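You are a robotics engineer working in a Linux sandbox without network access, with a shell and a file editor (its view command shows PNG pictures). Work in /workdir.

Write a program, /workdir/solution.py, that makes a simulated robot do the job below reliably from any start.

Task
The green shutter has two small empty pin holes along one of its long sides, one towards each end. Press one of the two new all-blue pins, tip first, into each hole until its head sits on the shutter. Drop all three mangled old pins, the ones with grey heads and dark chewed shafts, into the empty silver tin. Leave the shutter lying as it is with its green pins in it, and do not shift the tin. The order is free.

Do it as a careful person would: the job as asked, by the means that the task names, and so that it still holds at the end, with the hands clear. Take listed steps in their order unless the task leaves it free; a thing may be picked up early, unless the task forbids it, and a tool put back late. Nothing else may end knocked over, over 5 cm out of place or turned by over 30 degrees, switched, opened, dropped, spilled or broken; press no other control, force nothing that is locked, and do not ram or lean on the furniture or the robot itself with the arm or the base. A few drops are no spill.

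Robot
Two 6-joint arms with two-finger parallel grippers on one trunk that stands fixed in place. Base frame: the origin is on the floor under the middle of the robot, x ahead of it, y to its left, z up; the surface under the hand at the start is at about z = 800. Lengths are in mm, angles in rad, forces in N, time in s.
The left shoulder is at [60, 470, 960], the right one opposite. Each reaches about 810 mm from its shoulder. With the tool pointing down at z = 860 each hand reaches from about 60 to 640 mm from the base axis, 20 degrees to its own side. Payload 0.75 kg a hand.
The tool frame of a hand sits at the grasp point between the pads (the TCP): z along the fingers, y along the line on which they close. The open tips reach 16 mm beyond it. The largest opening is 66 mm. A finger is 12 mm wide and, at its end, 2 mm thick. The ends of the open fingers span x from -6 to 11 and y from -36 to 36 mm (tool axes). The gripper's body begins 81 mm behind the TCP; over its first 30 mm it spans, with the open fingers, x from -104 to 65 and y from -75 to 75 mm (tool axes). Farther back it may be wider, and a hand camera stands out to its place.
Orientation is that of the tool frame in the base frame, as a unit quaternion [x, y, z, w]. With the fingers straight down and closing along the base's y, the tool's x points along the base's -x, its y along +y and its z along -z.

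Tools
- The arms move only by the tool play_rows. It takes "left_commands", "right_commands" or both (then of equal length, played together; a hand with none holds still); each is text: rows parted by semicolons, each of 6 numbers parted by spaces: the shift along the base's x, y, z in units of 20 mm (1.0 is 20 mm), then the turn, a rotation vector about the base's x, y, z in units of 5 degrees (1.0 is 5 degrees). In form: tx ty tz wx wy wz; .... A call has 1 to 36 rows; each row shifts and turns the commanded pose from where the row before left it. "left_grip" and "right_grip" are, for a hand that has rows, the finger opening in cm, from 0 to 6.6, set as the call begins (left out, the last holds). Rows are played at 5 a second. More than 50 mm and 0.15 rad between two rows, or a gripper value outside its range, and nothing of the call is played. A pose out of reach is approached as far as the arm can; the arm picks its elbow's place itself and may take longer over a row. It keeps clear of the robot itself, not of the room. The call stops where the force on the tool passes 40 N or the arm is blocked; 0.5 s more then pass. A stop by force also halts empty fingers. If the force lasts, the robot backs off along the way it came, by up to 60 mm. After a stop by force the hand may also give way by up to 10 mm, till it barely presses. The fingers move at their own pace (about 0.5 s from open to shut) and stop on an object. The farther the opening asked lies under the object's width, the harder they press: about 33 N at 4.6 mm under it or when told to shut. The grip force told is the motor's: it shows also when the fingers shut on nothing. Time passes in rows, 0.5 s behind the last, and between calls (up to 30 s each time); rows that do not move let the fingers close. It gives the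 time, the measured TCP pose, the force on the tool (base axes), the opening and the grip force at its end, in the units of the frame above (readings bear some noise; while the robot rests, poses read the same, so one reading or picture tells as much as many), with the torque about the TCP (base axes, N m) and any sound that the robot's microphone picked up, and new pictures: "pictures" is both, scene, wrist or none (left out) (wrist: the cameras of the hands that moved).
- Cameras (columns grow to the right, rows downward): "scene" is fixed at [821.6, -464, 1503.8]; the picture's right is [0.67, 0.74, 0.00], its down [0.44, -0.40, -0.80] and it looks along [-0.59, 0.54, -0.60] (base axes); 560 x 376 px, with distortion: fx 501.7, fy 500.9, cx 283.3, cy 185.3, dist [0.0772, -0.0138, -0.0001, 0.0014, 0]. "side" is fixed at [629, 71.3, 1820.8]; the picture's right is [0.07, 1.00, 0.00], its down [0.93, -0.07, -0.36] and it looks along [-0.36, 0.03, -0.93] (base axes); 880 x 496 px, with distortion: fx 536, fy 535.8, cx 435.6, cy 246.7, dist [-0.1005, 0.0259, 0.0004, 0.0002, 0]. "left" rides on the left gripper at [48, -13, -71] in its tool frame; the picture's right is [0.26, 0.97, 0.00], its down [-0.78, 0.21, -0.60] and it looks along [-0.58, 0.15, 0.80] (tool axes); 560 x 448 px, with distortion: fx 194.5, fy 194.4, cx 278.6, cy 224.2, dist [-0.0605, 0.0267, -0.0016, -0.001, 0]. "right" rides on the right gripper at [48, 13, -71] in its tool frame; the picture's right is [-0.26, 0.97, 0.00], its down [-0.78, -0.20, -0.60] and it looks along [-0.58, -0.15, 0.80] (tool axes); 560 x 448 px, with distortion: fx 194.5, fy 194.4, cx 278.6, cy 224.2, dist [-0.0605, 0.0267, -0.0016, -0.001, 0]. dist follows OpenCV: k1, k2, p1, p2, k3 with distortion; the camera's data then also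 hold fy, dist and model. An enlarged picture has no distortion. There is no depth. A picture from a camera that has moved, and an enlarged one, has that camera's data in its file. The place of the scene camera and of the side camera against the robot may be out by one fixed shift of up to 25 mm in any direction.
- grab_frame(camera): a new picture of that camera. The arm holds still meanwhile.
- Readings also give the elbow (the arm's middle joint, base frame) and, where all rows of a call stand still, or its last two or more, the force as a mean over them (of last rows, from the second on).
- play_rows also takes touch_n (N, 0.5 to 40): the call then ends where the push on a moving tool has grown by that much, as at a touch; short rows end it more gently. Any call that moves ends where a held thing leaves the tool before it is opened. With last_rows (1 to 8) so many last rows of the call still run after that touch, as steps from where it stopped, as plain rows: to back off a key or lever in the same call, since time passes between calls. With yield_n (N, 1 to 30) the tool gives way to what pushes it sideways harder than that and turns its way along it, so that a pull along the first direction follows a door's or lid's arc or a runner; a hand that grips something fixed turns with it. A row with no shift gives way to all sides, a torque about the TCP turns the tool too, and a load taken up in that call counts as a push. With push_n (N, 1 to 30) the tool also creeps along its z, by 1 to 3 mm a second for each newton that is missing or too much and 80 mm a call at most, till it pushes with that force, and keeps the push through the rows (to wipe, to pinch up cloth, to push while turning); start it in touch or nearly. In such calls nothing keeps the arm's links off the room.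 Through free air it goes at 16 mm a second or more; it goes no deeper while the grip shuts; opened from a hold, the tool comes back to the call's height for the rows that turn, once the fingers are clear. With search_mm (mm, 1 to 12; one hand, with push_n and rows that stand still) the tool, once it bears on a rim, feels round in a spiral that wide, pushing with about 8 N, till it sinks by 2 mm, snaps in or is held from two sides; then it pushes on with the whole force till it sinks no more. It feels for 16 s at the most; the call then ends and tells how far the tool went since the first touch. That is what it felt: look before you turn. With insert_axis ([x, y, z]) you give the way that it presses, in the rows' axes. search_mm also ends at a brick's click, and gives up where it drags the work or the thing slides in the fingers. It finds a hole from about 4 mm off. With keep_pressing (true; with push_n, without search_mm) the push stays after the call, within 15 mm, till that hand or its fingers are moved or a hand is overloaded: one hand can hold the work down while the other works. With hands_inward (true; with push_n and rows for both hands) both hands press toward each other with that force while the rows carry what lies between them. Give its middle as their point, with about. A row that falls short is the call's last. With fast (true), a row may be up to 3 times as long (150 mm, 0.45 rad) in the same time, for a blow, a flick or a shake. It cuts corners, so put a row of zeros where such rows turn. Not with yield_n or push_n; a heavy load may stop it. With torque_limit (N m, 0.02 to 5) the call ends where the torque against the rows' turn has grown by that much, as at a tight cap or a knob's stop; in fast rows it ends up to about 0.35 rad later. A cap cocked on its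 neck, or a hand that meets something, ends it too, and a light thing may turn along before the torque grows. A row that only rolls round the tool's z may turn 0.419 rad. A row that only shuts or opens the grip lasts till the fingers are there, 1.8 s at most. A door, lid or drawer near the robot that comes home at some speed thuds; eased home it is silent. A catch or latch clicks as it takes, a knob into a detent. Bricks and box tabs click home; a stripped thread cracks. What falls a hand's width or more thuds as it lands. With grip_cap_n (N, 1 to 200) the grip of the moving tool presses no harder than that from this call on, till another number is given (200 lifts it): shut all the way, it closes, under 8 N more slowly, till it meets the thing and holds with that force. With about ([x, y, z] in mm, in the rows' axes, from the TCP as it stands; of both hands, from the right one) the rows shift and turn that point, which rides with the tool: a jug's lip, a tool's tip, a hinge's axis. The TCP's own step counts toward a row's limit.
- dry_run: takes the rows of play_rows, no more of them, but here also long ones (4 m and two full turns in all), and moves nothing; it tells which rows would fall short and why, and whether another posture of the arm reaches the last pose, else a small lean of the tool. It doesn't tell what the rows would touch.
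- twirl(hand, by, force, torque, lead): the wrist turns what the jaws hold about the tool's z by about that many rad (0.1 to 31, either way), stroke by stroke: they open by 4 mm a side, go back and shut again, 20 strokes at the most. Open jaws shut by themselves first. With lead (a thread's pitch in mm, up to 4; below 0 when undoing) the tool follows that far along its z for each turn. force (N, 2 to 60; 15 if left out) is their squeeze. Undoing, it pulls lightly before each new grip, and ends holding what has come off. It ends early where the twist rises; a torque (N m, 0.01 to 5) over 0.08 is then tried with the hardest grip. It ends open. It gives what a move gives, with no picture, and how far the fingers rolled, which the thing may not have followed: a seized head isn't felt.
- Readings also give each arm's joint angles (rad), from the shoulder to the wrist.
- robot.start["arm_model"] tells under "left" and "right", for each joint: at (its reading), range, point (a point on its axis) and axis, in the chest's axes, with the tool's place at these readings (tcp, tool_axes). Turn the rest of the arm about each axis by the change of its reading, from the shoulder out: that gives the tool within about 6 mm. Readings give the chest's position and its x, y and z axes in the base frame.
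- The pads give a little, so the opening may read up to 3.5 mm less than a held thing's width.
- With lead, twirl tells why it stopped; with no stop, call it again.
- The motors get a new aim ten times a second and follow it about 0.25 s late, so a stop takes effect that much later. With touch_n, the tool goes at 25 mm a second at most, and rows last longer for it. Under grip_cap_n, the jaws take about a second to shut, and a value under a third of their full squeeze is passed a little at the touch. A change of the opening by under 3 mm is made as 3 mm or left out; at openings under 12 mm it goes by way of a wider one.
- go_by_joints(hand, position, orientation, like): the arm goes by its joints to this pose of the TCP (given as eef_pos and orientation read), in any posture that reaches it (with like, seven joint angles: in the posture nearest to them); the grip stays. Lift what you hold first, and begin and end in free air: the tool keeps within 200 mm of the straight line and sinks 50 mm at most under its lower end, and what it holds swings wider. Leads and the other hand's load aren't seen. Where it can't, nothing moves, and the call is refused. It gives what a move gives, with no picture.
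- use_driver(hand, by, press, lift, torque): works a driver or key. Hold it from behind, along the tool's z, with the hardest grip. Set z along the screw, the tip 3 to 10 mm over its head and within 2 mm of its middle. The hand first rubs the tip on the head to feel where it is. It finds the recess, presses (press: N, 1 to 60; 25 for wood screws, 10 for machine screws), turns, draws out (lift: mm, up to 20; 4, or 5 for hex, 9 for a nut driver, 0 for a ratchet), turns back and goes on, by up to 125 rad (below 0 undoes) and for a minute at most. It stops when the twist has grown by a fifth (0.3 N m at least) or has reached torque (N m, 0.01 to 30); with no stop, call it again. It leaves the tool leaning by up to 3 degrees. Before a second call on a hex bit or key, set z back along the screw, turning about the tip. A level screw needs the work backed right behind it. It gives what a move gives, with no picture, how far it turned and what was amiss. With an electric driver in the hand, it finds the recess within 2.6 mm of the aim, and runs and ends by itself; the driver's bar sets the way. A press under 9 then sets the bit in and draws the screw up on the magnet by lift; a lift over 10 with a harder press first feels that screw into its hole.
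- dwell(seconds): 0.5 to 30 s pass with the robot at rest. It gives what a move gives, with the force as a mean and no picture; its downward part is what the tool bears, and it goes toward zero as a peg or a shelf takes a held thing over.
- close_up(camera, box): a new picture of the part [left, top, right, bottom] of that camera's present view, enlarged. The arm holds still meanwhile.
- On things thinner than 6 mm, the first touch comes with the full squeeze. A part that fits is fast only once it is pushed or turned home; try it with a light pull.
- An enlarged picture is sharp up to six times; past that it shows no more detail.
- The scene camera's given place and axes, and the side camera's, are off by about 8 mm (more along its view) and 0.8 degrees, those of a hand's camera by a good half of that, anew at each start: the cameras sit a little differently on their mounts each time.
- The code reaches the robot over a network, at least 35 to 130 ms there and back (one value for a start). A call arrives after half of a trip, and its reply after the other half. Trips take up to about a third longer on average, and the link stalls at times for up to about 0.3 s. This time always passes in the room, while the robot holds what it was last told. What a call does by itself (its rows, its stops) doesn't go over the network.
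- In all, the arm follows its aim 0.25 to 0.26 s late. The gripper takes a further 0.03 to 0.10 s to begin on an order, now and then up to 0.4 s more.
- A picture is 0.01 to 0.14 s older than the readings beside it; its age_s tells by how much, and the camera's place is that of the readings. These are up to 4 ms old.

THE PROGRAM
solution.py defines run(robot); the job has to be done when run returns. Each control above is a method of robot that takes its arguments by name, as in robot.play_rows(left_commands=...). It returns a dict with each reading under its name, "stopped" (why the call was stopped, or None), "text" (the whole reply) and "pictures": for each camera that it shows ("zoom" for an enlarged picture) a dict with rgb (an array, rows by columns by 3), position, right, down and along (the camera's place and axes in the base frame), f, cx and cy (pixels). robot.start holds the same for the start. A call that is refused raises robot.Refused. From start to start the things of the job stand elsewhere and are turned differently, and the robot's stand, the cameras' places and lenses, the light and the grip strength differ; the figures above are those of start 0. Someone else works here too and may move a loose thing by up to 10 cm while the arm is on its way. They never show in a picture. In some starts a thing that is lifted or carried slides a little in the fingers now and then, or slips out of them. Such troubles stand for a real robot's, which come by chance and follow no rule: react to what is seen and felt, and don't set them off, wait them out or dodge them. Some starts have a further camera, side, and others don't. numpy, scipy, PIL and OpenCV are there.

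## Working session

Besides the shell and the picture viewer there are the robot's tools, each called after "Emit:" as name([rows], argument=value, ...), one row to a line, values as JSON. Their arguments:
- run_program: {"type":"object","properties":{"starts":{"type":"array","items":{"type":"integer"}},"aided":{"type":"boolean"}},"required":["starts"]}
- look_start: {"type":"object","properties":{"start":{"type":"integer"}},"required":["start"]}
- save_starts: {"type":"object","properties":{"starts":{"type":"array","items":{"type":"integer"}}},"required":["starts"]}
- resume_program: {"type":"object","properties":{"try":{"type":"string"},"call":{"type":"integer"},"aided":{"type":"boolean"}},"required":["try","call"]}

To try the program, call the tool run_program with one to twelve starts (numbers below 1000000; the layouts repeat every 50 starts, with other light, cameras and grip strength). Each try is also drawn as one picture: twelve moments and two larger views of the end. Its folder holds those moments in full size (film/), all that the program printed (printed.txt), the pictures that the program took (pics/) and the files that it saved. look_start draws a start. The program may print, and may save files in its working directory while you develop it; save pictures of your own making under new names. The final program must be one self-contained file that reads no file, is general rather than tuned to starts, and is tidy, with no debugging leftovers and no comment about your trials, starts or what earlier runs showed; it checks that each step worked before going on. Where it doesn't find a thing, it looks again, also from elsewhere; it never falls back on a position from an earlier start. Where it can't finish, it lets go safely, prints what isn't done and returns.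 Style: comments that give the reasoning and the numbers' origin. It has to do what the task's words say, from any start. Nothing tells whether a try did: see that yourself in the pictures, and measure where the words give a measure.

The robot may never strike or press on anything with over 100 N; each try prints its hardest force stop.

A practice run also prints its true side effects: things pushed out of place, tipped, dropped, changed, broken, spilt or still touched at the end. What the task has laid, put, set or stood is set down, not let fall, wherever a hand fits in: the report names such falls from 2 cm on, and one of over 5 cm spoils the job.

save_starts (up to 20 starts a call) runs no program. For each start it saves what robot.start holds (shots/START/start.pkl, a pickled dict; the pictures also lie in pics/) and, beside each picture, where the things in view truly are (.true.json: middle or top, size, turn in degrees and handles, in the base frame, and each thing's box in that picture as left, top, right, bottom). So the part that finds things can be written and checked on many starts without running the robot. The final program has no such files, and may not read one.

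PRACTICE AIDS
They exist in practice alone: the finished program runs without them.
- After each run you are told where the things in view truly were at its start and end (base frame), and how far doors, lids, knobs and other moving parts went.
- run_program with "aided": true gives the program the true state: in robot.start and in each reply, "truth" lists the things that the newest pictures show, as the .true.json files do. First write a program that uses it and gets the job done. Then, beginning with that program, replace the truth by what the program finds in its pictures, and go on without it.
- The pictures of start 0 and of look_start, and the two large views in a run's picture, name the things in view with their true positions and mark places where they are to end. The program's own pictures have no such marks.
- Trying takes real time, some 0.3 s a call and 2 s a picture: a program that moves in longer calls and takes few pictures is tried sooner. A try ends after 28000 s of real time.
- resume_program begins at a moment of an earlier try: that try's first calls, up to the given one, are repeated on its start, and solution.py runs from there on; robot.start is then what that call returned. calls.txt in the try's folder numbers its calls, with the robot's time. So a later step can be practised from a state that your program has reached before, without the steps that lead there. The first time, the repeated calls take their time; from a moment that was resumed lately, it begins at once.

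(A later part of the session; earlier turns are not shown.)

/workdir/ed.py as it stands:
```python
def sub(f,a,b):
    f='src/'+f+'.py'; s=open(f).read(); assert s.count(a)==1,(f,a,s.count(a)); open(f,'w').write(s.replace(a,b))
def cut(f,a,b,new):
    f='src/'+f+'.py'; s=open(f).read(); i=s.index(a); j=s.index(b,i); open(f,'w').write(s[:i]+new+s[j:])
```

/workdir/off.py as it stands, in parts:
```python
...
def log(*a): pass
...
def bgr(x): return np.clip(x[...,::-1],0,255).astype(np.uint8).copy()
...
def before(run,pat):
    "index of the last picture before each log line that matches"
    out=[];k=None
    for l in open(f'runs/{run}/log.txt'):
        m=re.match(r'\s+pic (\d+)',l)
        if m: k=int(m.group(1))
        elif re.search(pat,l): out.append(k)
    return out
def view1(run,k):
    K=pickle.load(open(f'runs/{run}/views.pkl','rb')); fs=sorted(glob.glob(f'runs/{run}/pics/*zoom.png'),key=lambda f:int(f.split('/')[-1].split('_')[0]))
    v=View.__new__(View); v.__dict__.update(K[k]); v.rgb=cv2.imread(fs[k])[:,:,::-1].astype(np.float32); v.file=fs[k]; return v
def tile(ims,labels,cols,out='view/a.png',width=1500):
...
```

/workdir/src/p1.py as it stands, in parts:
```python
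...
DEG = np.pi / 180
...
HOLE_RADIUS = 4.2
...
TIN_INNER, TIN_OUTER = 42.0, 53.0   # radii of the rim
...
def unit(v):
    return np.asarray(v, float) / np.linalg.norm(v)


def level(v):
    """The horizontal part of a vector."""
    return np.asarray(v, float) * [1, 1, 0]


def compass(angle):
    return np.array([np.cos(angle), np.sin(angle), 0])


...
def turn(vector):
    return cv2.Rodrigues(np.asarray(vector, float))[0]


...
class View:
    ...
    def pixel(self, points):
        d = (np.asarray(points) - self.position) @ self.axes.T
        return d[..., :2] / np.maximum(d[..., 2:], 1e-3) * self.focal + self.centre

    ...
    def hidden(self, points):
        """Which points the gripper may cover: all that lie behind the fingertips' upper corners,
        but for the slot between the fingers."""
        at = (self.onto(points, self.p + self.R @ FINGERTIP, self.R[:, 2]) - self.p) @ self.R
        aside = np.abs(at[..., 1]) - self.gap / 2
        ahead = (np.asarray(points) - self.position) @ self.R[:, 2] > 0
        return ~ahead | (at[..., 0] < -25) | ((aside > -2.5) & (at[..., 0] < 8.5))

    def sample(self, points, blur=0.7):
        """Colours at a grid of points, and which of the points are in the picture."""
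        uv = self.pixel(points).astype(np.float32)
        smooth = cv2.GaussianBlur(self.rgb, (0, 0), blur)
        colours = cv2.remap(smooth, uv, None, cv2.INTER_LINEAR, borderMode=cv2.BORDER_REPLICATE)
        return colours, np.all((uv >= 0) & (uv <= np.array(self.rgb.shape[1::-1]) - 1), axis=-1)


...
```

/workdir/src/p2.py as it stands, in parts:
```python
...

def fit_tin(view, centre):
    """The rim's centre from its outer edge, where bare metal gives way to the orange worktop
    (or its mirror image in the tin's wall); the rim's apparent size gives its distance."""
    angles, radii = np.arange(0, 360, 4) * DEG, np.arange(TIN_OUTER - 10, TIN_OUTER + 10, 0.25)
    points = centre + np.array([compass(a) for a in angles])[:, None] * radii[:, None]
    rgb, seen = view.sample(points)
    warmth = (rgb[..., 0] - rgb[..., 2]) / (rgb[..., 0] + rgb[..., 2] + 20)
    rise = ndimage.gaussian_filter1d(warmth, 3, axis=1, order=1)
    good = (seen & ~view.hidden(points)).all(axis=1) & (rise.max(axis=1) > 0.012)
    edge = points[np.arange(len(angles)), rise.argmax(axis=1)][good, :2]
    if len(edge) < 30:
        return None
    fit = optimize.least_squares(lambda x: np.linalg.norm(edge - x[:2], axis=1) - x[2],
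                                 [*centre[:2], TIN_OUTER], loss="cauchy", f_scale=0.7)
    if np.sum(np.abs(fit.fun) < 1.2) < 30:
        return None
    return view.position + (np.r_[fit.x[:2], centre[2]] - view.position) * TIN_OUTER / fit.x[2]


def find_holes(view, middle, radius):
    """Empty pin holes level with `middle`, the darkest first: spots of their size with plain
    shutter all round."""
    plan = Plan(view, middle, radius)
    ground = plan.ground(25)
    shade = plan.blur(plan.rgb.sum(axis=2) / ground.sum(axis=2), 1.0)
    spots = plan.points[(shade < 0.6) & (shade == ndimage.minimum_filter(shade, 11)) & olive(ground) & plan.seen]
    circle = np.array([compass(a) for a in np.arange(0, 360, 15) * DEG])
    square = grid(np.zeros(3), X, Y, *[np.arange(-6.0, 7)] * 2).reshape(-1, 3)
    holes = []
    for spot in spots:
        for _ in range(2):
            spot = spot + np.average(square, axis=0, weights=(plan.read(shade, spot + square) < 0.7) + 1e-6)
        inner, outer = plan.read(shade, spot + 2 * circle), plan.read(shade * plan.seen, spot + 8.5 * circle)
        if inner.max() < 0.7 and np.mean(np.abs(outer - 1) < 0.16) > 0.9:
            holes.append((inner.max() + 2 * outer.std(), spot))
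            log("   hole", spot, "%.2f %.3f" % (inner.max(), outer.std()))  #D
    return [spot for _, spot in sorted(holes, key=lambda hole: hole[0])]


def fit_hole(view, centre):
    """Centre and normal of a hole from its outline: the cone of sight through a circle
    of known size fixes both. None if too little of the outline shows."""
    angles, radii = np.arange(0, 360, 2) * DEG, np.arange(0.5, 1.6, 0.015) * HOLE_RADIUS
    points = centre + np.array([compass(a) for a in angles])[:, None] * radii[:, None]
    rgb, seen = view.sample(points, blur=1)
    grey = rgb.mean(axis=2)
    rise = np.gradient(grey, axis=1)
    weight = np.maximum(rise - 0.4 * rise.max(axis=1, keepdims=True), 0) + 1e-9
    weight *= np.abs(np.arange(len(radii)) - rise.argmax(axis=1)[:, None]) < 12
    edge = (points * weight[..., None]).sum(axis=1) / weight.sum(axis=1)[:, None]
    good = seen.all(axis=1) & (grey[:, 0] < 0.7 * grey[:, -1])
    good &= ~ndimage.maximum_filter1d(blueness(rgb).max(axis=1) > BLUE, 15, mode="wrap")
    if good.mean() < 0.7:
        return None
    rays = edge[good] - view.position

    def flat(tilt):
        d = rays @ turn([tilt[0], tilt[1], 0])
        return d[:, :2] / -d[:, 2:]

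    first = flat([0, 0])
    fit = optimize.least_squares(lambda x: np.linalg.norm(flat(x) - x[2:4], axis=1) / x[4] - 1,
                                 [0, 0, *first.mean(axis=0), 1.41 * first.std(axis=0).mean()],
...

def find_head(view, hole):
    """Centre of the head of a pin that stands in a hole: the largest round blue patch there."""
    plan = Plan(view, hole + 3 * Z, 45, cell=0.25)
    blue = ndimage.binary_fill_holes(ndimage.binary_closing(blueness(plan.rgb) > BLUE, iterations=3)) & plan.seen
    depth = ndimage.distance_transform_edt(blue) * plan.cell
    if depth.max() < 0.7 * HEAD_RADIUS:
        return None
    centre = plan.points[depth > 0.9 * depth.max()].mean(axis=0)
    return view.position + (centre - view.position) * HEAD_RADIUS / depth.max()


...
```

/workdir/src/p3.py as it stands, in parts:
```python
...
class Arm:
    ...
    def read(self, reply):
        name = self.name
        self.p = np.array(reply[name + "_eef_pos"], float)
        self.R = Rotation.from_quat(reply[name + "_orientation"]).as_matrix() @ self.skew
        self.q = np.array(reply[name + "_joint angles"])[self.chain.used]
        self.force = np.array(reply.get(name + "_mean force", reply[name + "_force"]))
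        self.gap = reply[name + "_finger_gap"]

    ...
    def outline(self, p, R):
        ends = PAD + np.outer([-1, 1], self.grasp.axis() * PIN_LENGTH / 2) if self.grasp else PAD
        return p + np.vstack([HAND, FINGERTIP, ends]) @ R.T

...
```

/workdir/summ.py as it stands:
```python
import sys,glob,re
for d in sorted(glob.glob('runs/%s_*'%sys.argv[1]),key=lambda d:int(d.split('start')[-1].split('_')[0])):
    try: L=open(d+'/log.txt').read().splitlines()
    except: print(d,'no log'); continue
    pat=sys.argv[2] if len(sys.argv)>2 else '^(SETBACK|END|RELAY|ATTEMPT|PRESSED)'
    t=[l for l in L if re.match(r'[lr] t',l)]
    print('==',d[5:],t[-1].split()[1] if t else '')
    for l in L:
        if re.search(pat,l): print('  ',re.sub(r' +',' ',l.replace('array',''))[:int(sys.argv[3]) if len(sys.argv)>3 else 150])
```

Emit:
run_program(starts=[17,18,19,20,21,22,23,24,25,26])

```text
start 17: the program ran to its end; ended at 568 s after 391 calls; force stops 0; side effects: none; picture: runs/024_start17/film.png
truly, at the start (base frame, mm): green shutter middle [600.0, 50.0, 876.0], turned 0.0 degrees; mangled pin middle [311.0, -56.0, 806.0], turned 0.0 degrees; scrap tin middle [317.0, 115.0, 837.0], turned -116.0 degrees; mangled pin middle [309.0, 284.0, 806.0], turned 0.0 degrees; mangled pin middle [310.0, -156.0, 806.0], turned 1.0 degrees; new shutter pin middle [310.0, 444.0, 807.0], turned -179.0 degrees; new shutter pin middle [310.0, -344.0, 807.0], turned 1.0 degrees
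truly, at the end (base frame, mm): green shutter middle [600.0, 50.0, 876.0], turned 0.0 degrees; mangled pin middle [312.0, 114.0, 813.0], turned 76.0 degrees; scrap tin middle [317.0, 115.0, 837.0], turned -116.0 degrees; mangled pin middle [319.0, 122.0, 810.0], turned -152.0 degrees; mangled pin middle [310.0, 111.0, 821.0], turned 142.0 degrees; new shutter pin middle [433.0, 594.0, 855.0], turned -113.0 degrees; new shutter pin middle [433.0, -496.0, 855.0], turned -23.0 degrees; pine batten middle [600.0, 550.0, 832.0], turned -90.0 degrees; pine batten middle [600.0, -450.0, 832.0], turned -90.0 degrees
truly, parts that move: top oak drawer slides from 0 (shut) to 396 (open) mm: 0 at the start, 0 to 0 on the way, 0 at the end; second oak drawer slides from 0 (shut) to 396 (open) mm: 0 at the start, 0 to 0 on the way, 0 at the end; left cupboard door turns from 0 (shut) to 100 (open) degrees: 0 at the start, 0 to 0 on the way, 0 at the end; right cupboard door turns from 0 (shut) to 100 (open) degrees: 0 at the start, 0 to 0 on the way, 0 at the end

start 18: the program ran to its end; ended at 566 s after 410 calls; force stops 0; side effects: none; picture: runs/024_start18/film.png
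truly, at the start (base frame, mm): green shutter middle [600.0, 50.0, 876.0], turned 0.0 degrees; mangled pin middle [311.0, -56.0, 806.0], turned 0.0 degrees; scrap tin middle [305.0, 93.0, 837.0], turned 94.0 degrees; mangled pin middle [309.0, 284.0, 806.0], turned 0.0 degrees; mangled pin middle [310.0, -156.0, 806.0], turned 1.0 degrees; new shutter pin middle [310.0, -344.0, 807.0], turned 1.0 degrees; new shutter pin middle [310.0, 444.0, 807.0], turned -179.0 degrees
truly, at the end (base frame, mm): green shutter middle [601.0, 50.0, 876.0], turned 0.0 degrees; mangled pin middle [320.0, 80.0, 810.0], turned 162.0 degrees; scrap tin middle [305.0, 93.0, 837.0], turned 94.0 degrees; mangled pin middle [309.0, 102.0, 810.0], turned -172.0 degrees; mangled pin middle [288.0, 91.0, 810.0], turned 169.0 degrees; new shutter pin middle [433.0, 594.0, 855.0], turned -112.0 degrees; new shutter pin middle [435.0, -496.0, 855.0], turned -21.0 degrees; pine batten middle [600.0, 550.0, 832.0], turned -90.0 degrees; pine batten middle [600.0, -450.0, 832.0], turned -90.0 degrees; top oak drawer middle [502.0, -471.0, 702.0], slid to 0.0 (shut 0.0, open 396.0)
truly, parts that move: top oak drawer slides from 0 (shut) to 396 (open) mm: 0 at the start, 0 to 0 on the way, 0 at the end; second oak drawer slides from 0 (shut) to 396 (open) mm: 0 at the start, 0 to 0 on the way, 0 at the end; left cupboard door turns from 0 (shut) to 100 (open) degrees: 0 at the start, 0 to 0 on the way, 0 at the end; right cupboard door turns from 0 (shut) to 100 (open) degrees: 0 at the start, 0 to 0 on the way, 0 at the end

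start 19: the program ran to its end; ended at 567 s after 389 calls; force stops 0; side effects: none; picture: runs/024_start19/film.png
truly, at the start (base frame, mm): green shutter middle [600.0, 100.0, 876.0], turned 0.0 degrees; mangled pin middle [311.0, -6.0, 806.0], turned 0.0 degrees; scrap tin middle [306.0, 135.0, 837.0], turned 52.0 degrees; mangled pin middle [309.0, 334.0, 806.0], turned 0.0 degrees; mangled pin middle [310.0, -106.0, 806.0], turned 1.0 degrees; new shutter pin middle [310.0, -294.0, 807.0], turned 1.0 degrees; new shutter pin middle [310.0, 494.0, 807.0], turned -179.0 degrees
truly, at the end (base frame, mm): green shutter middle [600.0, 100.0, 876.0], turned 0.0 degrees; mangled pin middle [290.0, 132.0, 810.0], turned 4.0 degrees; scrap tin middle [306.0, 135.0, 837.0], turned 52.0 degrees; mangled pin middle [295.0, 118.0, 841.0], turned -149.0 degrees; mangled pin middle [330.0, 134.0, 810.0], turned 21.0 degrees; new shutter pin middle [433.0, 645.0, 855.0], turned -113.0 degrees; new shutter pin middle [432.0, -445.0, 855.0], turned -22.0 degrees; pine batten middle [600.0, 600.0, 832.0], turned -90.0 degrees
truly, parts that move: top oak drawer slides from 0 (shut) to 396 (open) mm: 0 at the start, 0 to 0 on the way, 0 at the end; second oak drawer slides from 0 (shut) to 396 (open) mm: 0 at the start, 0 to 0 on the way, 0 at the end; left cupboard door turns from 0 (shut) to 100 (open) degrees: 0 at the start, 0 to 0 on the way, 0 at the end; right cupboard door turns from 0 (shut) to 100 (open) degrees: 0 at the start, 0 to 0 on the way, 0 at the end

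start 20: the program ran to its end; ended at 517 s after 369 calls; force stops 0; side effects: none; picture: runs/024_start20/film.png
truly, at the start (base frame, mm): green shutter middle [600.0, 50.0, 876.0], turned 0.0 degrees; mangled pin middle [311.0, -56.0, 806.0], turned 0.0 degrees; scrap tin middle [311.0, 122.0, 837.0], turned 69.0 degrees; mangled pin middle [309.0, 284.0, 806.0], turned 0.0 degrees; mangled pin middle [310.0, -156.0, 806.0], turned 1.0 degrees; new shutter pin middle [310.0, -344.0, 807.0], turned 1.0 degrees; new shutter pin middle [310.0, 444.0, 807.0], turned -179.0 degrees
truly, at the end (base frame, mm): green shutter middle [600.0, 50.0, 876.0], turned 0.0 degrees; mangled pin middle [299.0, 138.0, 810.0], turned -54.0 degrees; scrap tin middle [311.0, 122.0, 837.0], turned 69.0 degrees; mangled pin middle [304.0, 98.0, 810.0], turned -116.0 degrees; mangled pin middle [303.0, 136.0, 819.0], turned 133.0 degrees; new shutter pin middle [433.0, 594.0, 855.0], turned -122.0 degrees; new shutter pin middle [433.0, -496.0, 855.0], turned -23.0 degrees; pine batten middle [600.0, 550.0, 832.0], turned -90.0 degrees; pine batten middle [600.0, -450.0, 832.0], turned -90.0 degrees; top oak drawer middle [502.0, -471.0, 702.0], slid to 0.0 (shut 0.0, open 396.0)
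truly, parts that move: top oak drawer slides from 0 (shut) to 396 (open) mm: 0 at the start, 0 to 0 on the way, 0 at the end; second oak drawer slides from 0 (shut) to 396 (open) mm: 0 at the start, 0 to 0 on the way, 0 at the end; left cupboard door turns from 0 (shut) to 100 (open) degrees: 0 at the start, 0 to 0 on the way, 0 at the end; right cupboard door turns from 0 (shut) to 100 (open) degrees: 0 at the start, 0 to 0 on the way, 0 at the end

start 21: the program ran to its end; ended at 512 s after 363 calls; force stops 0; side effects: none; picture: runs/024_start21/film.png
truly, at the start (base frame, mm): green shutter middle [600.0, 100.0, 876.0], turned 0.0 degrees; mangled pin middle [311.0, -6.0, 806.0], turned 0.0 degrees; scrap tin middle [326.0, 172.0, 837.0], turned 15.0 degrees; mangled pin middle [309.0, 334.0, 806.0], turned 0.0 degrees; mangled pin middle [310.0, -106.0, 806.0], turned 1.0 degrees; new shutter pin middle [310.0, -294.0, 807.0], turned 1.0 degrees; new shutter pin middle [310.0, 494.0, 807.0], turned -179.0 degrees
truly, at the end (base frame, mm): green shutter middle [599.0, 100.0, 876.0], turned 0.0 degrees; mangled pin middle [326.0, 188.0, 842.0], turned -156.0 degrees; scrap tin middle [326.0, 172.0, 837.0], turned 15.0 degrees; mangled pin middle [338.0, 151.0, 842.0], turned -56.0 degrees; mangled pin middle [309.0, 185.0, 810.0], turned 136.0 degrees; new shutter pin middle [433.0, 645.0, 855.0], turned -98.0 degrees; new shutter pin middle [432.0, -445.0, 855.0], turned -25.0 degrees; pine batten middle [600.0, 600.0, 832.0], turned -90.0 degrees
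truly, parts that move: top oak drawer slides from 0 (shut) to 396 (open) mm: 0 at the start, 0 to 0 on the way, 0 at the end; second oak drawer slides from 0 (shut) to 396 (open) mm: 0 at the start, 0 to 0 on the way, 0 at the end; left cupboard door turns from 0 (shut) to 100 (open) degrees: 0 at the start, 0 to 0 on the way, 0 at the end; right cupboard door turns from 0 (shut) to 100 (open) degrees: 0 at the start, 0 to 0 on the way, 0 at the end

start 22: the program ran to its end; ended at 499 s after 357 calls; force stops 0; side effects: none; picture: runs/024_start22/film.png
truly, at the start (base frame, mm): green shutter middle [600.0, 50.0, 876.0], turned 0.0 degrees; mangled pin middle [311.0, -56.0, 806.0], turned 0.0 degrees; scrap tin middle [324.0, 142.0, 837.0], turned 51.0 degrees; mangled pin middle [309.0, 284.0, 806.0], turned 0.0 degrees; mangled pin middle [310.0, -156.0, 806.0], turned 1.0 degrees; new shutter pin middle [310.0, -344.0, 807.0], turned 1.0 degrees; new shutter pin middle [310.0, 444.0, 807.0], turned -179.0 degrees
truly, at the end (base frame, mm): green shutter middle [599.0, 50.0, 876.0], turned 0.0 degrees; mangled pin middle [334.0, 170.0, 842.0], turned -116.0 degrees; scrap tin middle [324.0, 142.0, 837.0], turned 51.0 degrees; mangled pin middle [325.0, 142.0, 810.0], turned -153.0 degrees; mangled pin middle [308.0, 145.0, 815.0], turned 1.0 degrees; new shutter pin middle [433.0, 595.0, 855.0], turned -109.0 degrees; new shutter pin middle [431.0, -495.0, 855.0], turned -63.0 degrees; pine batten middle [600.0, 550.0, 832.0], turned -90.0 degrees; pine batten middle [600.0, -450.0, 832.0], turned -90.0 degrees
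truly, parts that move: top oak drawer slides from 0 (shut) to 396 (open) mm: 0 at the start, 0 to 0 on the way, 0 at the end; second oak drawer slides from 0 (shut) to 396 (open) mm: 0 at the start, 0 to 0 on the way, 0 at the end; left cupboard door turns from 0 (shut) to 100 (open) degrees: 0 at the start, 0 to 0 on the way, 0 at the end; right cupboard door turns from 0 (shut) to 100 (open) degrees: 0 at the start, 0 to 0 on the way, 0 at the end

start 23: the program ran to its end; ended at 526 s after 364 calls; force stops 0; side effects: none; picture: runs/024_start23/film.png
truly, at the start (base frame, mm): green shutter middle [600.0, 0.0, 876.0], turned 0.0 degrees; mangled pin middle [311.0, -106.0, 806.0], turned 0.0 degrees; scrap tin middle [332.0, 70.0, 837.0], turned -10.0 degrees; mangled pin middle [309.0, 234.0, 806.0], turned 0.0 degrees; mangled pin middle [310.0, -206.0, 806.0], turned 1.0 degrees; new shutter pin middle [310.0, 394.0, 807.0], turned -179.0 degrees; new shutter pin middle [310.0, -394.0, 807.0], turned 1.0 degrees
truly, at the end (base frame, mm): green shutter middle [599.0, 0.0, 876.0], turned 0.0 degrees; mangled pin middle [319.0, 49.0, 816.0], turned 72.0 degrees; scrap tin middle [332.0, 70.0, 837.0], turned -10.0 degrees; mangled pin middle [334.0, 72.0, 810.0], turned -21.0 degrees; mangled pin middle [329.0, 83.0, 815.0], turned 128.0 degrees; new shutter pin middle [432.0, 544.0, 855.0], turned -113.0 degrees; new shutter pin middle [433.0, -546.0, 855.0], turned -21.0 degrees; pine batten middle [600.0, 500.0, 832.0], turned -90.0 degrees; pine batten middle [600.0, -500.0, 832.0], turned -90.0 degrees; top oak drawer middle [502.0, -521.0, 702.0], slid to 0.0 (shut 0.0, open 396.0)
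truly, parts that move: top oak drawer slides from 0 (shut) to 396 (open) mm: 0 at the start, 0 to 0 on the way, 0 at the end; second oak drawer slides from 0 (shut) to 396 (open) mm: 0 at the start, 0 to 0 on the way, 0 at the end; left cupboard door turns from 0 (shut) to 100 (open) degrees: 0 at the start, 0 to 0 on the way, 0 at the end; right cupboard door turns from 0 (shut) to 100 (open) degrees: 0 at the start, 0 to 0 on the way, 0 at the end

start 24: the program ran to its end; ended at 556 s after 387 calls; force stops 0; side effects: none; picture: runs/024_start24/film.png
truly, at the start (base frame, mm): green shutter middle [600.0, 100.0, 876.0], turned 0.0 degrees; mangled pin middle [311.0, -6.0, 806.0], turned 0.0 degrees; scrap tin middle [308.0, 179.0, 837.0], turned 141.0 degrees; mangled pin middle [309.0, 334.0, 806.0], turned 0.0 degrees; mangled pin middle [310.0, -106.0, 806.0], turned 1.0 degrees; new shutter pin middle [310.0, -294.0, 807.0], turned 1.0 degrees; new shutter pin middle [310.0, 494.0, 807.0], turned -179.0 degrees
truly, at the end (base frame, mm): green shutter middle [600.0, 101.0, 876.0], turned 0.0 degrees; mangled pin middle [318.0, 165.0, 817.0], turned -29.0 degrees; scrap tin middle [308.0, 179.0, 837.0], turned 141.0 degrees; mangled pin middle [307.0, 180.0, 810.0], turned -129.0 degrees; mangled pin middle [325.0, 179.0, 823.0], turned 5.0 degrees; new shutter pin middle [433.0, 645.0, 855.0], turned -114.0 degrees; new shutter pin middle [434.0, -445.0, 855.0], turned -4.0 degrees; pine batten middle [600.0, 600.0, 832.0], turned -90.0 degrees
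truly, parts that move: top oak drawer slides from 0 (shut) to 396 (open) mm: 0 at the start, 0 to 0 on the way, 0 at the end; second oak drawer slides from 0 (shut) to 396 (open) mm: 0 at the start, 0 to 0 on the way, 0 at the end; left cupboard door turns from 0 (shut) to 100 (open) degrees: 0 at the start, 0 to 0 on the way, 0 at the end; right cupboard door turns from 0 (shut) to 100 (open) degrees: 0 at the start, 0 to 0 on the way, 0 at the end

start 25: the program ran to its end; ended at 585 s after 442 calls; force stops 0; side effects: none; picture: runs/024_start25/film.png
truly, at the start (base frame, mm): green shutter middle [600.0, 50.0, 876.0], turned 0.0 degrees; mangled pin middle [311.0, -56.0, 806.0], turned 0.0 degrees; scrap tin middle [303.0, 156.0, 837.0], turned 139.0 degrees; mangled pin middle [309.0, 284.0, 806.0], turned 0.0 degrees; mangled pin middle [310.0, -156.0, 806.0], turned 1.0 degrees; new shutter pin middle [310.0, -344.0, 807.0], turned 1.0 degrees; new shutter pin middle [310.0, 444.0, 807.0], turned -179.0 degrees
truly, at the end (base frame, mm): green shutter middle [599.0, 50.0, 876.0], turned 0.0 degrees; mangled pin middle [312.0, 152.0, 810.0], turned 132.0 degrees; scrap tin middle [303.0, 156.0, 837.0], turned 139.0 degrees; mangled pin middle [319.0, 156.0, 817.0], turned -179.0 degrees; mangled pin middle [303.0, 166.0, 816.0], turned 148.0 degrees; new shutter pin middle [434.0, 595.0, 855.0], turned -109.0 degrees; new shutter pin middle [431.0, -495.0, 855.0], turned -22.0 degrees; pine batten middle [600.0, 550.0, 832.0], turned -90.0 degrees; pine batten middle [600.0, -450.0, 832.0], turned -90.0 degrees
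truly, parts that move: top oak drawer slides from 0 (shut) to 396 (open) mm: 0 at the start, 0 to 0 on the way, 0 at the end; second oak drawer slides from 0 (shut) to 396 (open) mm: 0 at the start, 0 to 0 on the way, 0 at the end; left cupboard door turns from 0 (shut) to 100 (open) degrees: 0 at the start, 0 to 0 on the way, 0 at the end; right cupboard door turns from 0 (shut) to 100 (open) degrees: 0 at the start, 0 to 0 on the way, 0 at the end

start 26: the program ran to its end; ended at 525 s after 371 calls; force stops 0; side effects: none; picture: runs/024_start26/film.png
truly, at the start (base frame, mm): green shutter middle [600.0, 150.0, 876.0], turned 0.0 degrees; mangled pin middle [311.0, 44.0, 806.0], turned 0.0 degrees; scrap tin middle [307.0, 208.0, 837.0], turned -11.0 degrees; mangled pin middle [309.0, 384.0, 806.0], turned 0.0 degrees; mangled pin middle [310.0, -56.0, 806.0], turned 1.0 degrees; pine batten middle [600.0, -350.0, 832.0], turned -90.0 degrees; new shutter pin middle [310.0, -244.0, 807.0], turned 1.0 degrees; top oak drawer middle [502.0, -371.0, 702.0], slid to 0.0 (shut 0.0, open 396.0); old shutter pin middle [767.0, -395.0, 855.0], turned 0.0 degrees
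truly, at the end (base frame, mm): green shutter middle [599.0, 150.0, 876.0], turned 0.0 degrees; mangled pin middle [327.0, 185.0, 842.0], turned -69.0 degrees; scrap tin middle [307.0, 208.0, 837.0], turned -11.0 degrees; mangled pin middle [325.0, 208.0, 842.0], turned 173.0 degrees; mangled pin middle [283.0, 205.0, 810.0], turned 4.0 degrees; new shutter pin middle [433.0, 695.0, 855.0], turned -107.0 degrees; new shutter pin middle [431.0, -395.0, 855.0], turned 23.0 degrees; pine batten middle [600.0, 650.0, 832.0], turned -90.0 degrees
truly, parts that move: top oak drawer slides from 0 (shut) to 396 (open) mm: 0 at the start, 0 to 0 on the way, 0 at the end; second oak drawer slides from 0 (shut) to 396 (open) mm: 0 at the start, 0 to 0 on the way, 0 at the end; right cupboard door turns from 0 (shut) to 100 (open) degrees: 0 at the start, 0 to 0 on the way, 0 at the end; left cupboard door turns from 0 (shut) to 100 (open) degrees: 0 at the start, 0 to 0 on the way, 0 at the end
```

```bash
cd /workdir; python3 summ.py 024 '^(SETBACK|RELAY|ATTEMPT .* --|PRESSED False|END \[.+\])' 110 | sed 's/ down.*//'; cat runs/024_*/log.txt | grep -c ^ATTEMPT; cat runs/024_*/log.txt | grep -E '^   grasp error' | sed 's/.*\[//; s/\]//' | awk '{for(i=1;i<=3;i++){if($i>mx[i])mx[i]=$i; if($i<mn[i])mn[i]=$i}} END{print mn[1],mx[1],mn[2],mx[2],mn[3],mx[3]}'; cat runs/024_*/log.txt | grep -E '^   gauged' | sed 's/ hole.*//; s/.*\[//; s/\]//' | awk '{printf "%s,%s,%s ", $1,$2,$3} END{print ""}'
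```

```text
== 024_start17 t568.2
== 024_start18 t566.1
== 024_start19 t567.1
   ATTEMPT right -- bias -0.4 miss -0.52
== 024_start20 t517.3
== 024_start21 t512.1
== 024_start22 t498.9
== 024_start23 t526.4
== 024_start24 t555.8
== 024_start25 t585.4
== 024_start26 t525.2
   SETBACK pin has moved
21
-6.2 6. -3.5 3.2 -8. 8.7
28.9,-0.3,37.5 34.2,0.1,39.5 29.5,-0.3,36.3 33.1,-0.1,41. 33.1,0.,40.9 30.5,-0.5,36.9 30.9,-0.4,36.5 33.6,0.1,36.5 28.5,-0.5,36. 33.2,-0.1,40. 32.4,0.4,38.2 33.3,0.4,38.3 31.9,0.,39.2 34.2,0.3,37.8 30.,0.1,37.1 31.5,0.3,35.6 29.7,-0.4,37.9 35.,1.6,31.7 34.8,1.7,32.8 30.2,-0.2,40.3 30.3,-0.2,40.3 32.4,0.3,35.6 31.8,0.1,34.6 29.3,0.2,34.7 
```

View /workdir/runs/024_start26/film.png

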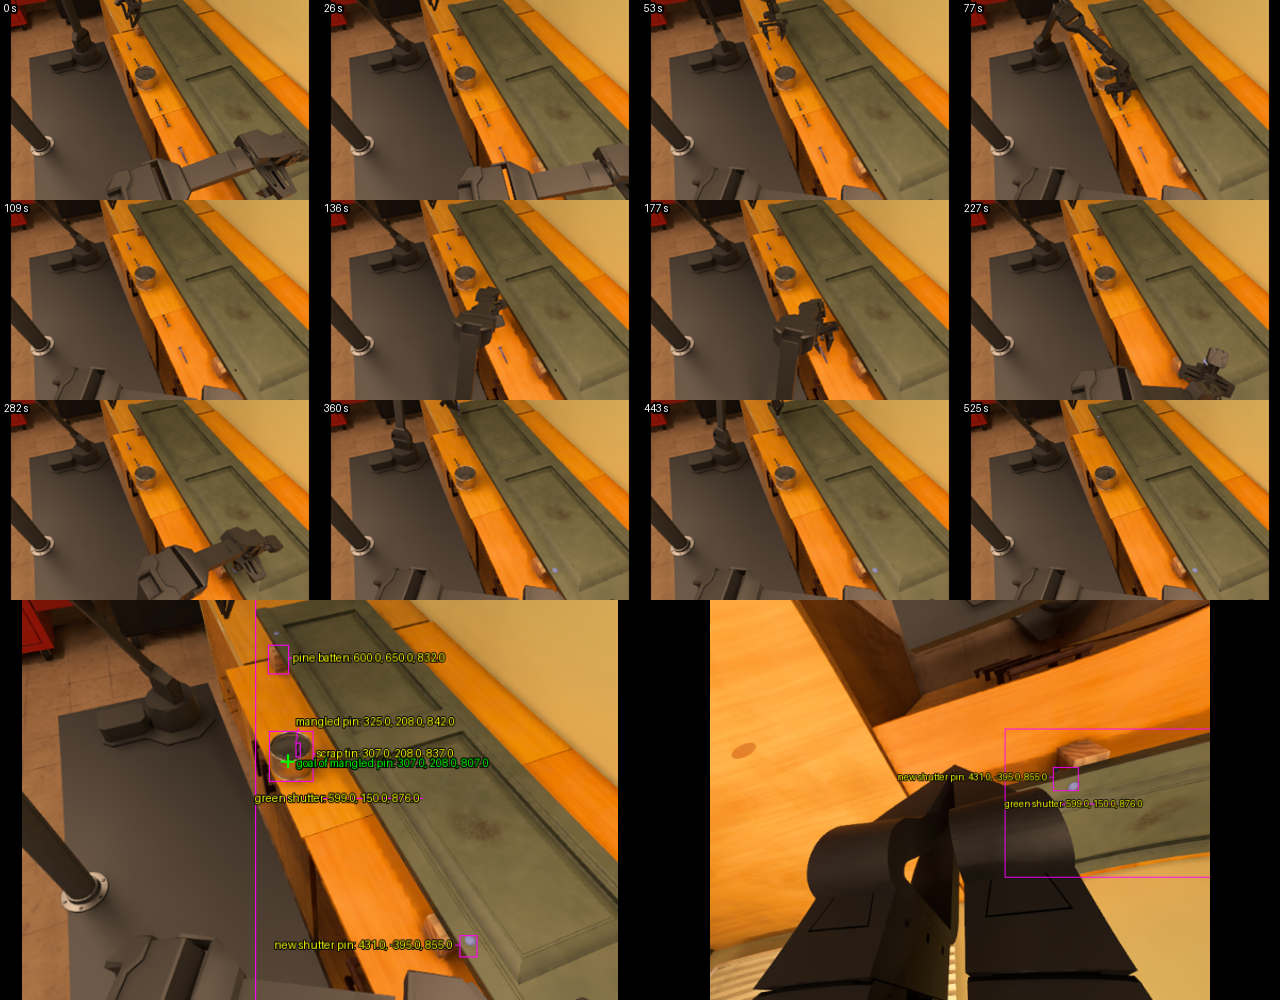

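```bash
cd /workdir && cat > t9.py <<'E'
from off import *
import json
T={17:(317,115),18:(305,93),19:(306,135),20:(311,122),21:(326,172),22:(324,142),23:(332,70),24:(308,179),25:(303,156),26:(307,208)}
for s,t in T.items():
    L=open(f'runs/024_start{s}/log.txt').read().splitlines(); out=[]
    for i,l in enumerate(L):
        if l.startswith('PIN'): pin=l.split(']')[1].split()[1:4]; y=l.split('[')[1].split()[1]
        m=re.match(r'   drop.*\] \[(.*)\]',l)
        if m: z=np.array(m.group(1).split(),float)/10; f=unit(level(z))
        m=re.match(r'   tin \[(.*?)\] (\S+) \[(.*)\]',l)
        if m: rim=np.array(m.group(3).split(),float); c=np.array(m.group(1).split(),float)
        m=re.match(r'[lr] t.* n4 is \[(.*?)\].*gap 2[56]',l)
        if m and pin[0] and 'False' in [x for x in L[:i] if x.startswith('PIN')][-1] and 'gap 2' not in L[i-1]:
            p=np.array(m.group(1).split(),float)+11.5*z-[*t,874]
            e=rim-[*t,874]; e2=c-[*t,874]
            out.append('%s%s pad f%+.0f s%+.0f h%.0f (plane f%+.0f)'%(pin[0][0],pin[1],p@f,p@np.cross(Z,f),p[2],e2@f))
    print(s,' | '.join(out))
E
python3 t9.py
```

```text
17 l-1 pad f+3 s-1 h28 (plane f+12) | r1 pad f+0 s-0 h27 (plane f+6) | r1 pad f+4 s-1 h33 (plane f+6)
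18 l-1 pad f+1 s+8 h29 (plane f+12) | r1 pad f+1 s+6 h22 (plane f+5) | r1 pad f+2 s+7 h24 (plane f+5)
19 l-1 pad f+2 s-2 h25 (plane f-2) | r1 pad f-3 s-3 h16 (plane f-5) | r1 pad f-3 s-2 h18 (plane f-4)
20 l-1 pad f+3 s+5 h25 (plane f+13) | r1 pad f+3 s+2 h25 (plane f-0) | r1 pad f-2 s+4 h26 (plane f+0)
21 l-1 pad f+1 s+8 h28 (plane f+7) | l-1 pad f+5 s+9 h32 (plane f+6) | r1 pad f-4 s-6 h22 (plane f-3)
22 l-1 pad f-3 s-5 h22 (plane f-0) | r1 pad f-3 s-8 h22 (plane f-8) | r1 pad f-8 s-9 h17 (plane f-9)
23 l-1 pad f-3 s+3 h23 (plane f-2) | r1 pad f-2 s+1 h26 (plane f+5) | r1 pad f+3 s+2 h29 (plane f+5)
24 l-1 pad f-8 s+1 h22 (plane f-2) | r1 pad f-1 s+8 h16 (plane f-0) | r1 pad f+1 s+7 h17 (plane f-1)
25 l-1 pad f+7 s+8 h25 (plane f+5) | r1 pad f-4 s-14 h32 (plane f+5) | r1 pad f-2 s-10 h37 (plane f+5)
26 l-1 pad f-3 s-35 h30 (plane f+3) | r1 pad f+1 s+11 h25 (plane f+8) | l-1 pad f+4 s-28 h22 (plane f+5)
```

```bash
cd /workdir && grep -E '^   (tin|drop|skew|fitted)|^PIN|^HOLE|^ROOM|^SETB' runs/024_start26/log.txt | cut -c1-150 | sed 's/array//g' | head -34; cat > t7.py <<'E'
from off import *
ims=[];L=[]
for run in ('024_start26','024_start21'):
  for k in before(run,r'^   tin .*\] 0\.\d\d (\[|None)')[:6]:
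    v=view1(run,k); ims.append(bgr(v.rgb)); L.append(f'{run} {k}')
tile(ims[:8],L,4)
E
python3 t7.py
```

```text
   skew [ 4.4  1.7 -0. ]
HOLE left [440.1 705.6 887.6]
   skew [-0.4  3.1 -0. ]
HOLE right [ 437.8 -396.3  886.4]
   tin [ 358.7 -231.6  874. ] 0.13
   tin [ 358.7 -235.6  874. ] 0.14
   tin [286.  277.5 874. ] 0.16
   tin [362.  713.5 874. ] 0.20
   tin [314.7 197.  874. ] 0.75
   tin [314.7 198.  874. ] 0.24
ROOM 0 [314.7 197.  874. ] [(([ 312.7, -235.6,  807. ]), -92, True), (([309.7, -46.6, 807. ]), 92, False), (([315. , 551.5, 807. ]), 84
PIN [330.7 367.  807. ] False left -1 20.0 0.0
   fitted [319.1 396.2 794. ] 87.00349496573918
SETBACK pin has moved
PIN [311.7  18.  807. ] False left -1 10.0 0.0
   fitted [326.7  32.6 793.8] 84.55322813891429
   fitted [314.8  36.7 797.8] 83.88469493669187
   fitted [312.5  35.8 798.7] 83.75979799927715
   drop 30.95685618990505 [-7.5  4.7 25.4] [ 6.5 -4.1 -6.4]
   tin [288.7 185.  874. ] 0.61 [282.6 188.7 880.8]
   drop 30.95685618990505 [-7.1  5.3 25.4] [ 6.1 -4.6 -6.4]
   tin [289.6 180.7 874. ] 0.68 [282.3 185.1 881.9]
PIN [309.7 -46.6 807. ] False right 1 10.0 0.0
   fitted [314.9 -42.9 810.2] 90.31253224847214
   fitted [311.7 -45.6 809.5] 90.55880989904126
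   drop 33.43003804212673 [-2.6 -7.7 26.1] [ 2.3  6.7 -7.1]
   tin [296.3 222.1 874. ] 0.56 [296.7 213.3 880.9]
   drop 33.6 [-2.9 -8.3 25.4] [ 2.5  7.2 -6.4]
   tin [297.7 219.3 874. ] 0.57 [297.6 214.4 880. ]
PIN [ 312.7 -235.6  807. ] True right 1 35.0 0.0
   fitted [ 313.8 -235.6  811.4] -89.44226696116196
   fitted [ 312.6 -235.2  809.1] -89.08880313452825
   skew [-1.6 -2.1  1.5]
   skew [-1.6 -2.   1.6]
```

View /workdir/view/a.png

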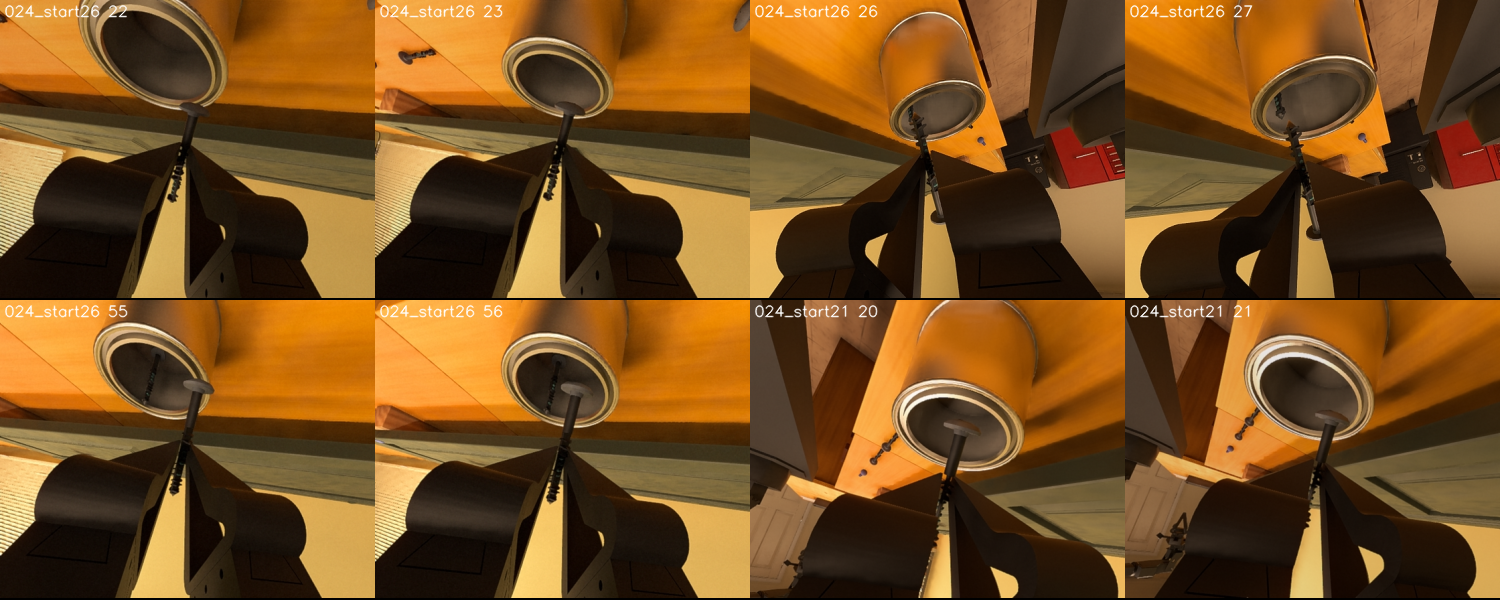

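```bash
cd /workdir && python3 - <<'E'
from ed import *
cut('p2','def fit_tin(','def find_holes(','''def fit_circle(view, edge, radius):
    """Centre, normal and misfits (mm) of a nearly level circle from points on the sight lines to
    it: the cone of sight through a circle of known size fixes both its distance and its tilt."""
    def flat(tilt):
        d = (edge - view.position) @ turn([tilt[0], tilt[1], 0])
        return d[:, :2] / -d[:, 2:]

    first = flat([0, 0])
    fit = optimize.least_squares(lambda x: np.linalg.norm(flat(x) - x[2:4], axis=1) / x[4] - 1,
                                 [0, 0, *(first.min(axis=0) + first.max(axis=0)) / 2, np.ptp(first, axis=0).max() / 2],
                                 loss="soft_l1", f_scale=0.01)
    axes = turn([*fit.x[:2], 0])
    return view.position + axes @ np.r_[fit.x[2:4], -1] * radius / fit.x[4], axes @ Z, np.abs(fit.fun) * radius


def fit_tin(view, centre):
    """Centre and normal of the rim from its outer edge, where bare metal gives way to the orange
    worktop (or its mirror image in the tin's wall). None if too little of it shows."""
    angles, radii = np.arange(0, 360, 4) * DEG, np.arange(TIN_OUTER - 10, TIN_OUTER + 12, 0.25)
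    points = centre + np.array([compass(a) for a in angles])[:, None] * radii[:, None]
    rgb, seen = view.sample(points)
    warmth = (rgb[..., 0] - rgb[..., 2]) / (rgb[..., 0] + rgb[..., 2] + 20)
    rise = ndimage.gaussian_filter1d(warmth, 3, axis=1, order=1)
    good = (seen & ~view.hidden(points)).all(axis=1) & (rise.max(axis=1) > 0.012)
    edge = points[np.arange(len(angles)), rise.argmax(axis=1)][good]
    for limit in (2.5, 1.2, 1.2):
        if len(edge) < 30:
            return None
        centre, normal, misfits = fit_circle(view, edge, TIN_OUTER)
        edge = edge[misfits < limit]
    view.edge = edge  #D
    return centre, normal


''')
cut('p2','    rays = edge[good] - view.position','def find_head(','''    centre, normal, misfits = fit_circle(view, edge[good], HOLE_RADIUS)
    return (centre, normal) if np.median(misfits) < 0.13 else None


''')
sub('p2','''    """Centre and normal of a hole from its outline: the cone of sight through a circle
    of known size fixes both. None if too little of the outline shows."""''','''    """Centre and normal of a hole from its outline. None if too little of it shows."""''')
E
cat > t7.py <<'E'
from off import *
ims=[];L=[]
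for run in sorted(glob.glob('runs/024_*')):
  run=run[5:]; out=[]
  lines=[l for l in open(f'runs/{run}/log.txt') if re.match(r'^   tin .*\] 0\.\d\d (\[|None)',l)]
  for k,l in zip(before(run,r'^   tin .*\] 0\.\d\d (\[|None)'),lines):
    v=view1(run,k); m=re.match(r'   tin \[(.*?)\] (\S+) \[(.*)\]',l); c=np.array(m.group(1).split(),float); old=np.array(m.group(3).split(),float)
    f=fit_tin(v,c); im=bgr(v.rgb)
    if f is None: out.append('None'); continue
    new=v.p+turn(np.cross(f[1],Z))@(f[0]-v.p)
    out.append('%s n%d t%s d%s'%(v.name[0],len(v.edge),np.round(f[1][:2]/DEG).astype(int),np.round(new-old).astype(int)))
    for u in v.pixel(v.edge): cv2.circle(im,(int(u[0]),int(u[1])),3,(0,255,0),-1)
    if run[-2:] in('26','25') : ims.append(im[:im.shape[0]*6//10]); L.append(f'{run} {k}')
  print(run[-2:],' | '.join(out))
tile(ims[:9],L,3)
E
python3 t7.py
```

```text
17 l n47 t[1 3] d[ 2  2 -2] | l n67 t[0 4] d[ 1  4 -3] | r n86 t[-1  0] d[-1  0 -1] | r n83 t[-1  0] d[-1  0 -1]
18 l n54 t[-1  1] d[-1  0 -1] | r n83 t[-1  0] d[-1  0 -1] | r n87 t[-1  0] d[-1  0 -1]
19 l n84 t[0 1] d[ 1  0 -1] | r n87 t[-1  0] d[-1  0  0] | r n83 t[-1  0] d[-1  0  0]
20 l n55 t[-3  1] d[-3  2  0] | r n72 t[-3  1] d[-7  0  3] | r n83 t[-3  1] d[-5  1  0]
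21 l n54 t[-4 -3] d[-10   1   7] | l n83 t[-2  0] d[-4  0  0] | l n80 t[-2  0] d[-3  0  0] | r n78 t[-1  0] d[-2  0 -2]
22 l n85 t[-1  1] d[-1  0 -3] | r n77 t[ 0 -1] d[ 0 -1 -1] | r n89 t[ 0 -1] d[ 0  0 -1]
23 l n81 t[-2 -1] d[-4 -1  2] | r n88 t[-1  0] d[-2  1  0] | r n89 t[-2  0] d[-2  1 -1]
24 l n78 t[0 1] d[ 1  0 -1] | r n81 t[-1  0] d[-2  0  0] | r n79 t[-1  0] d[-3  0  1]
25 l n60 t[-8 -2] d[ -3  -6 -12] | r n53 t[-1 -1] d[-1 -1 -1] | r n62 t[-1 -1] d[-2 -1 -1]
26 l n54 t[0 0] d[-1  0 -1] | l n80 t[-1  0] d[ 0  0 -1] | r n82 t[-2  1] d[-2  1  0] | r n79 t[-1  1] d[-3 -1  2] | l n53 t[-3 -2] d[-5 -3  3] | l n76 t[-1  0] d[-6  2  6]
```

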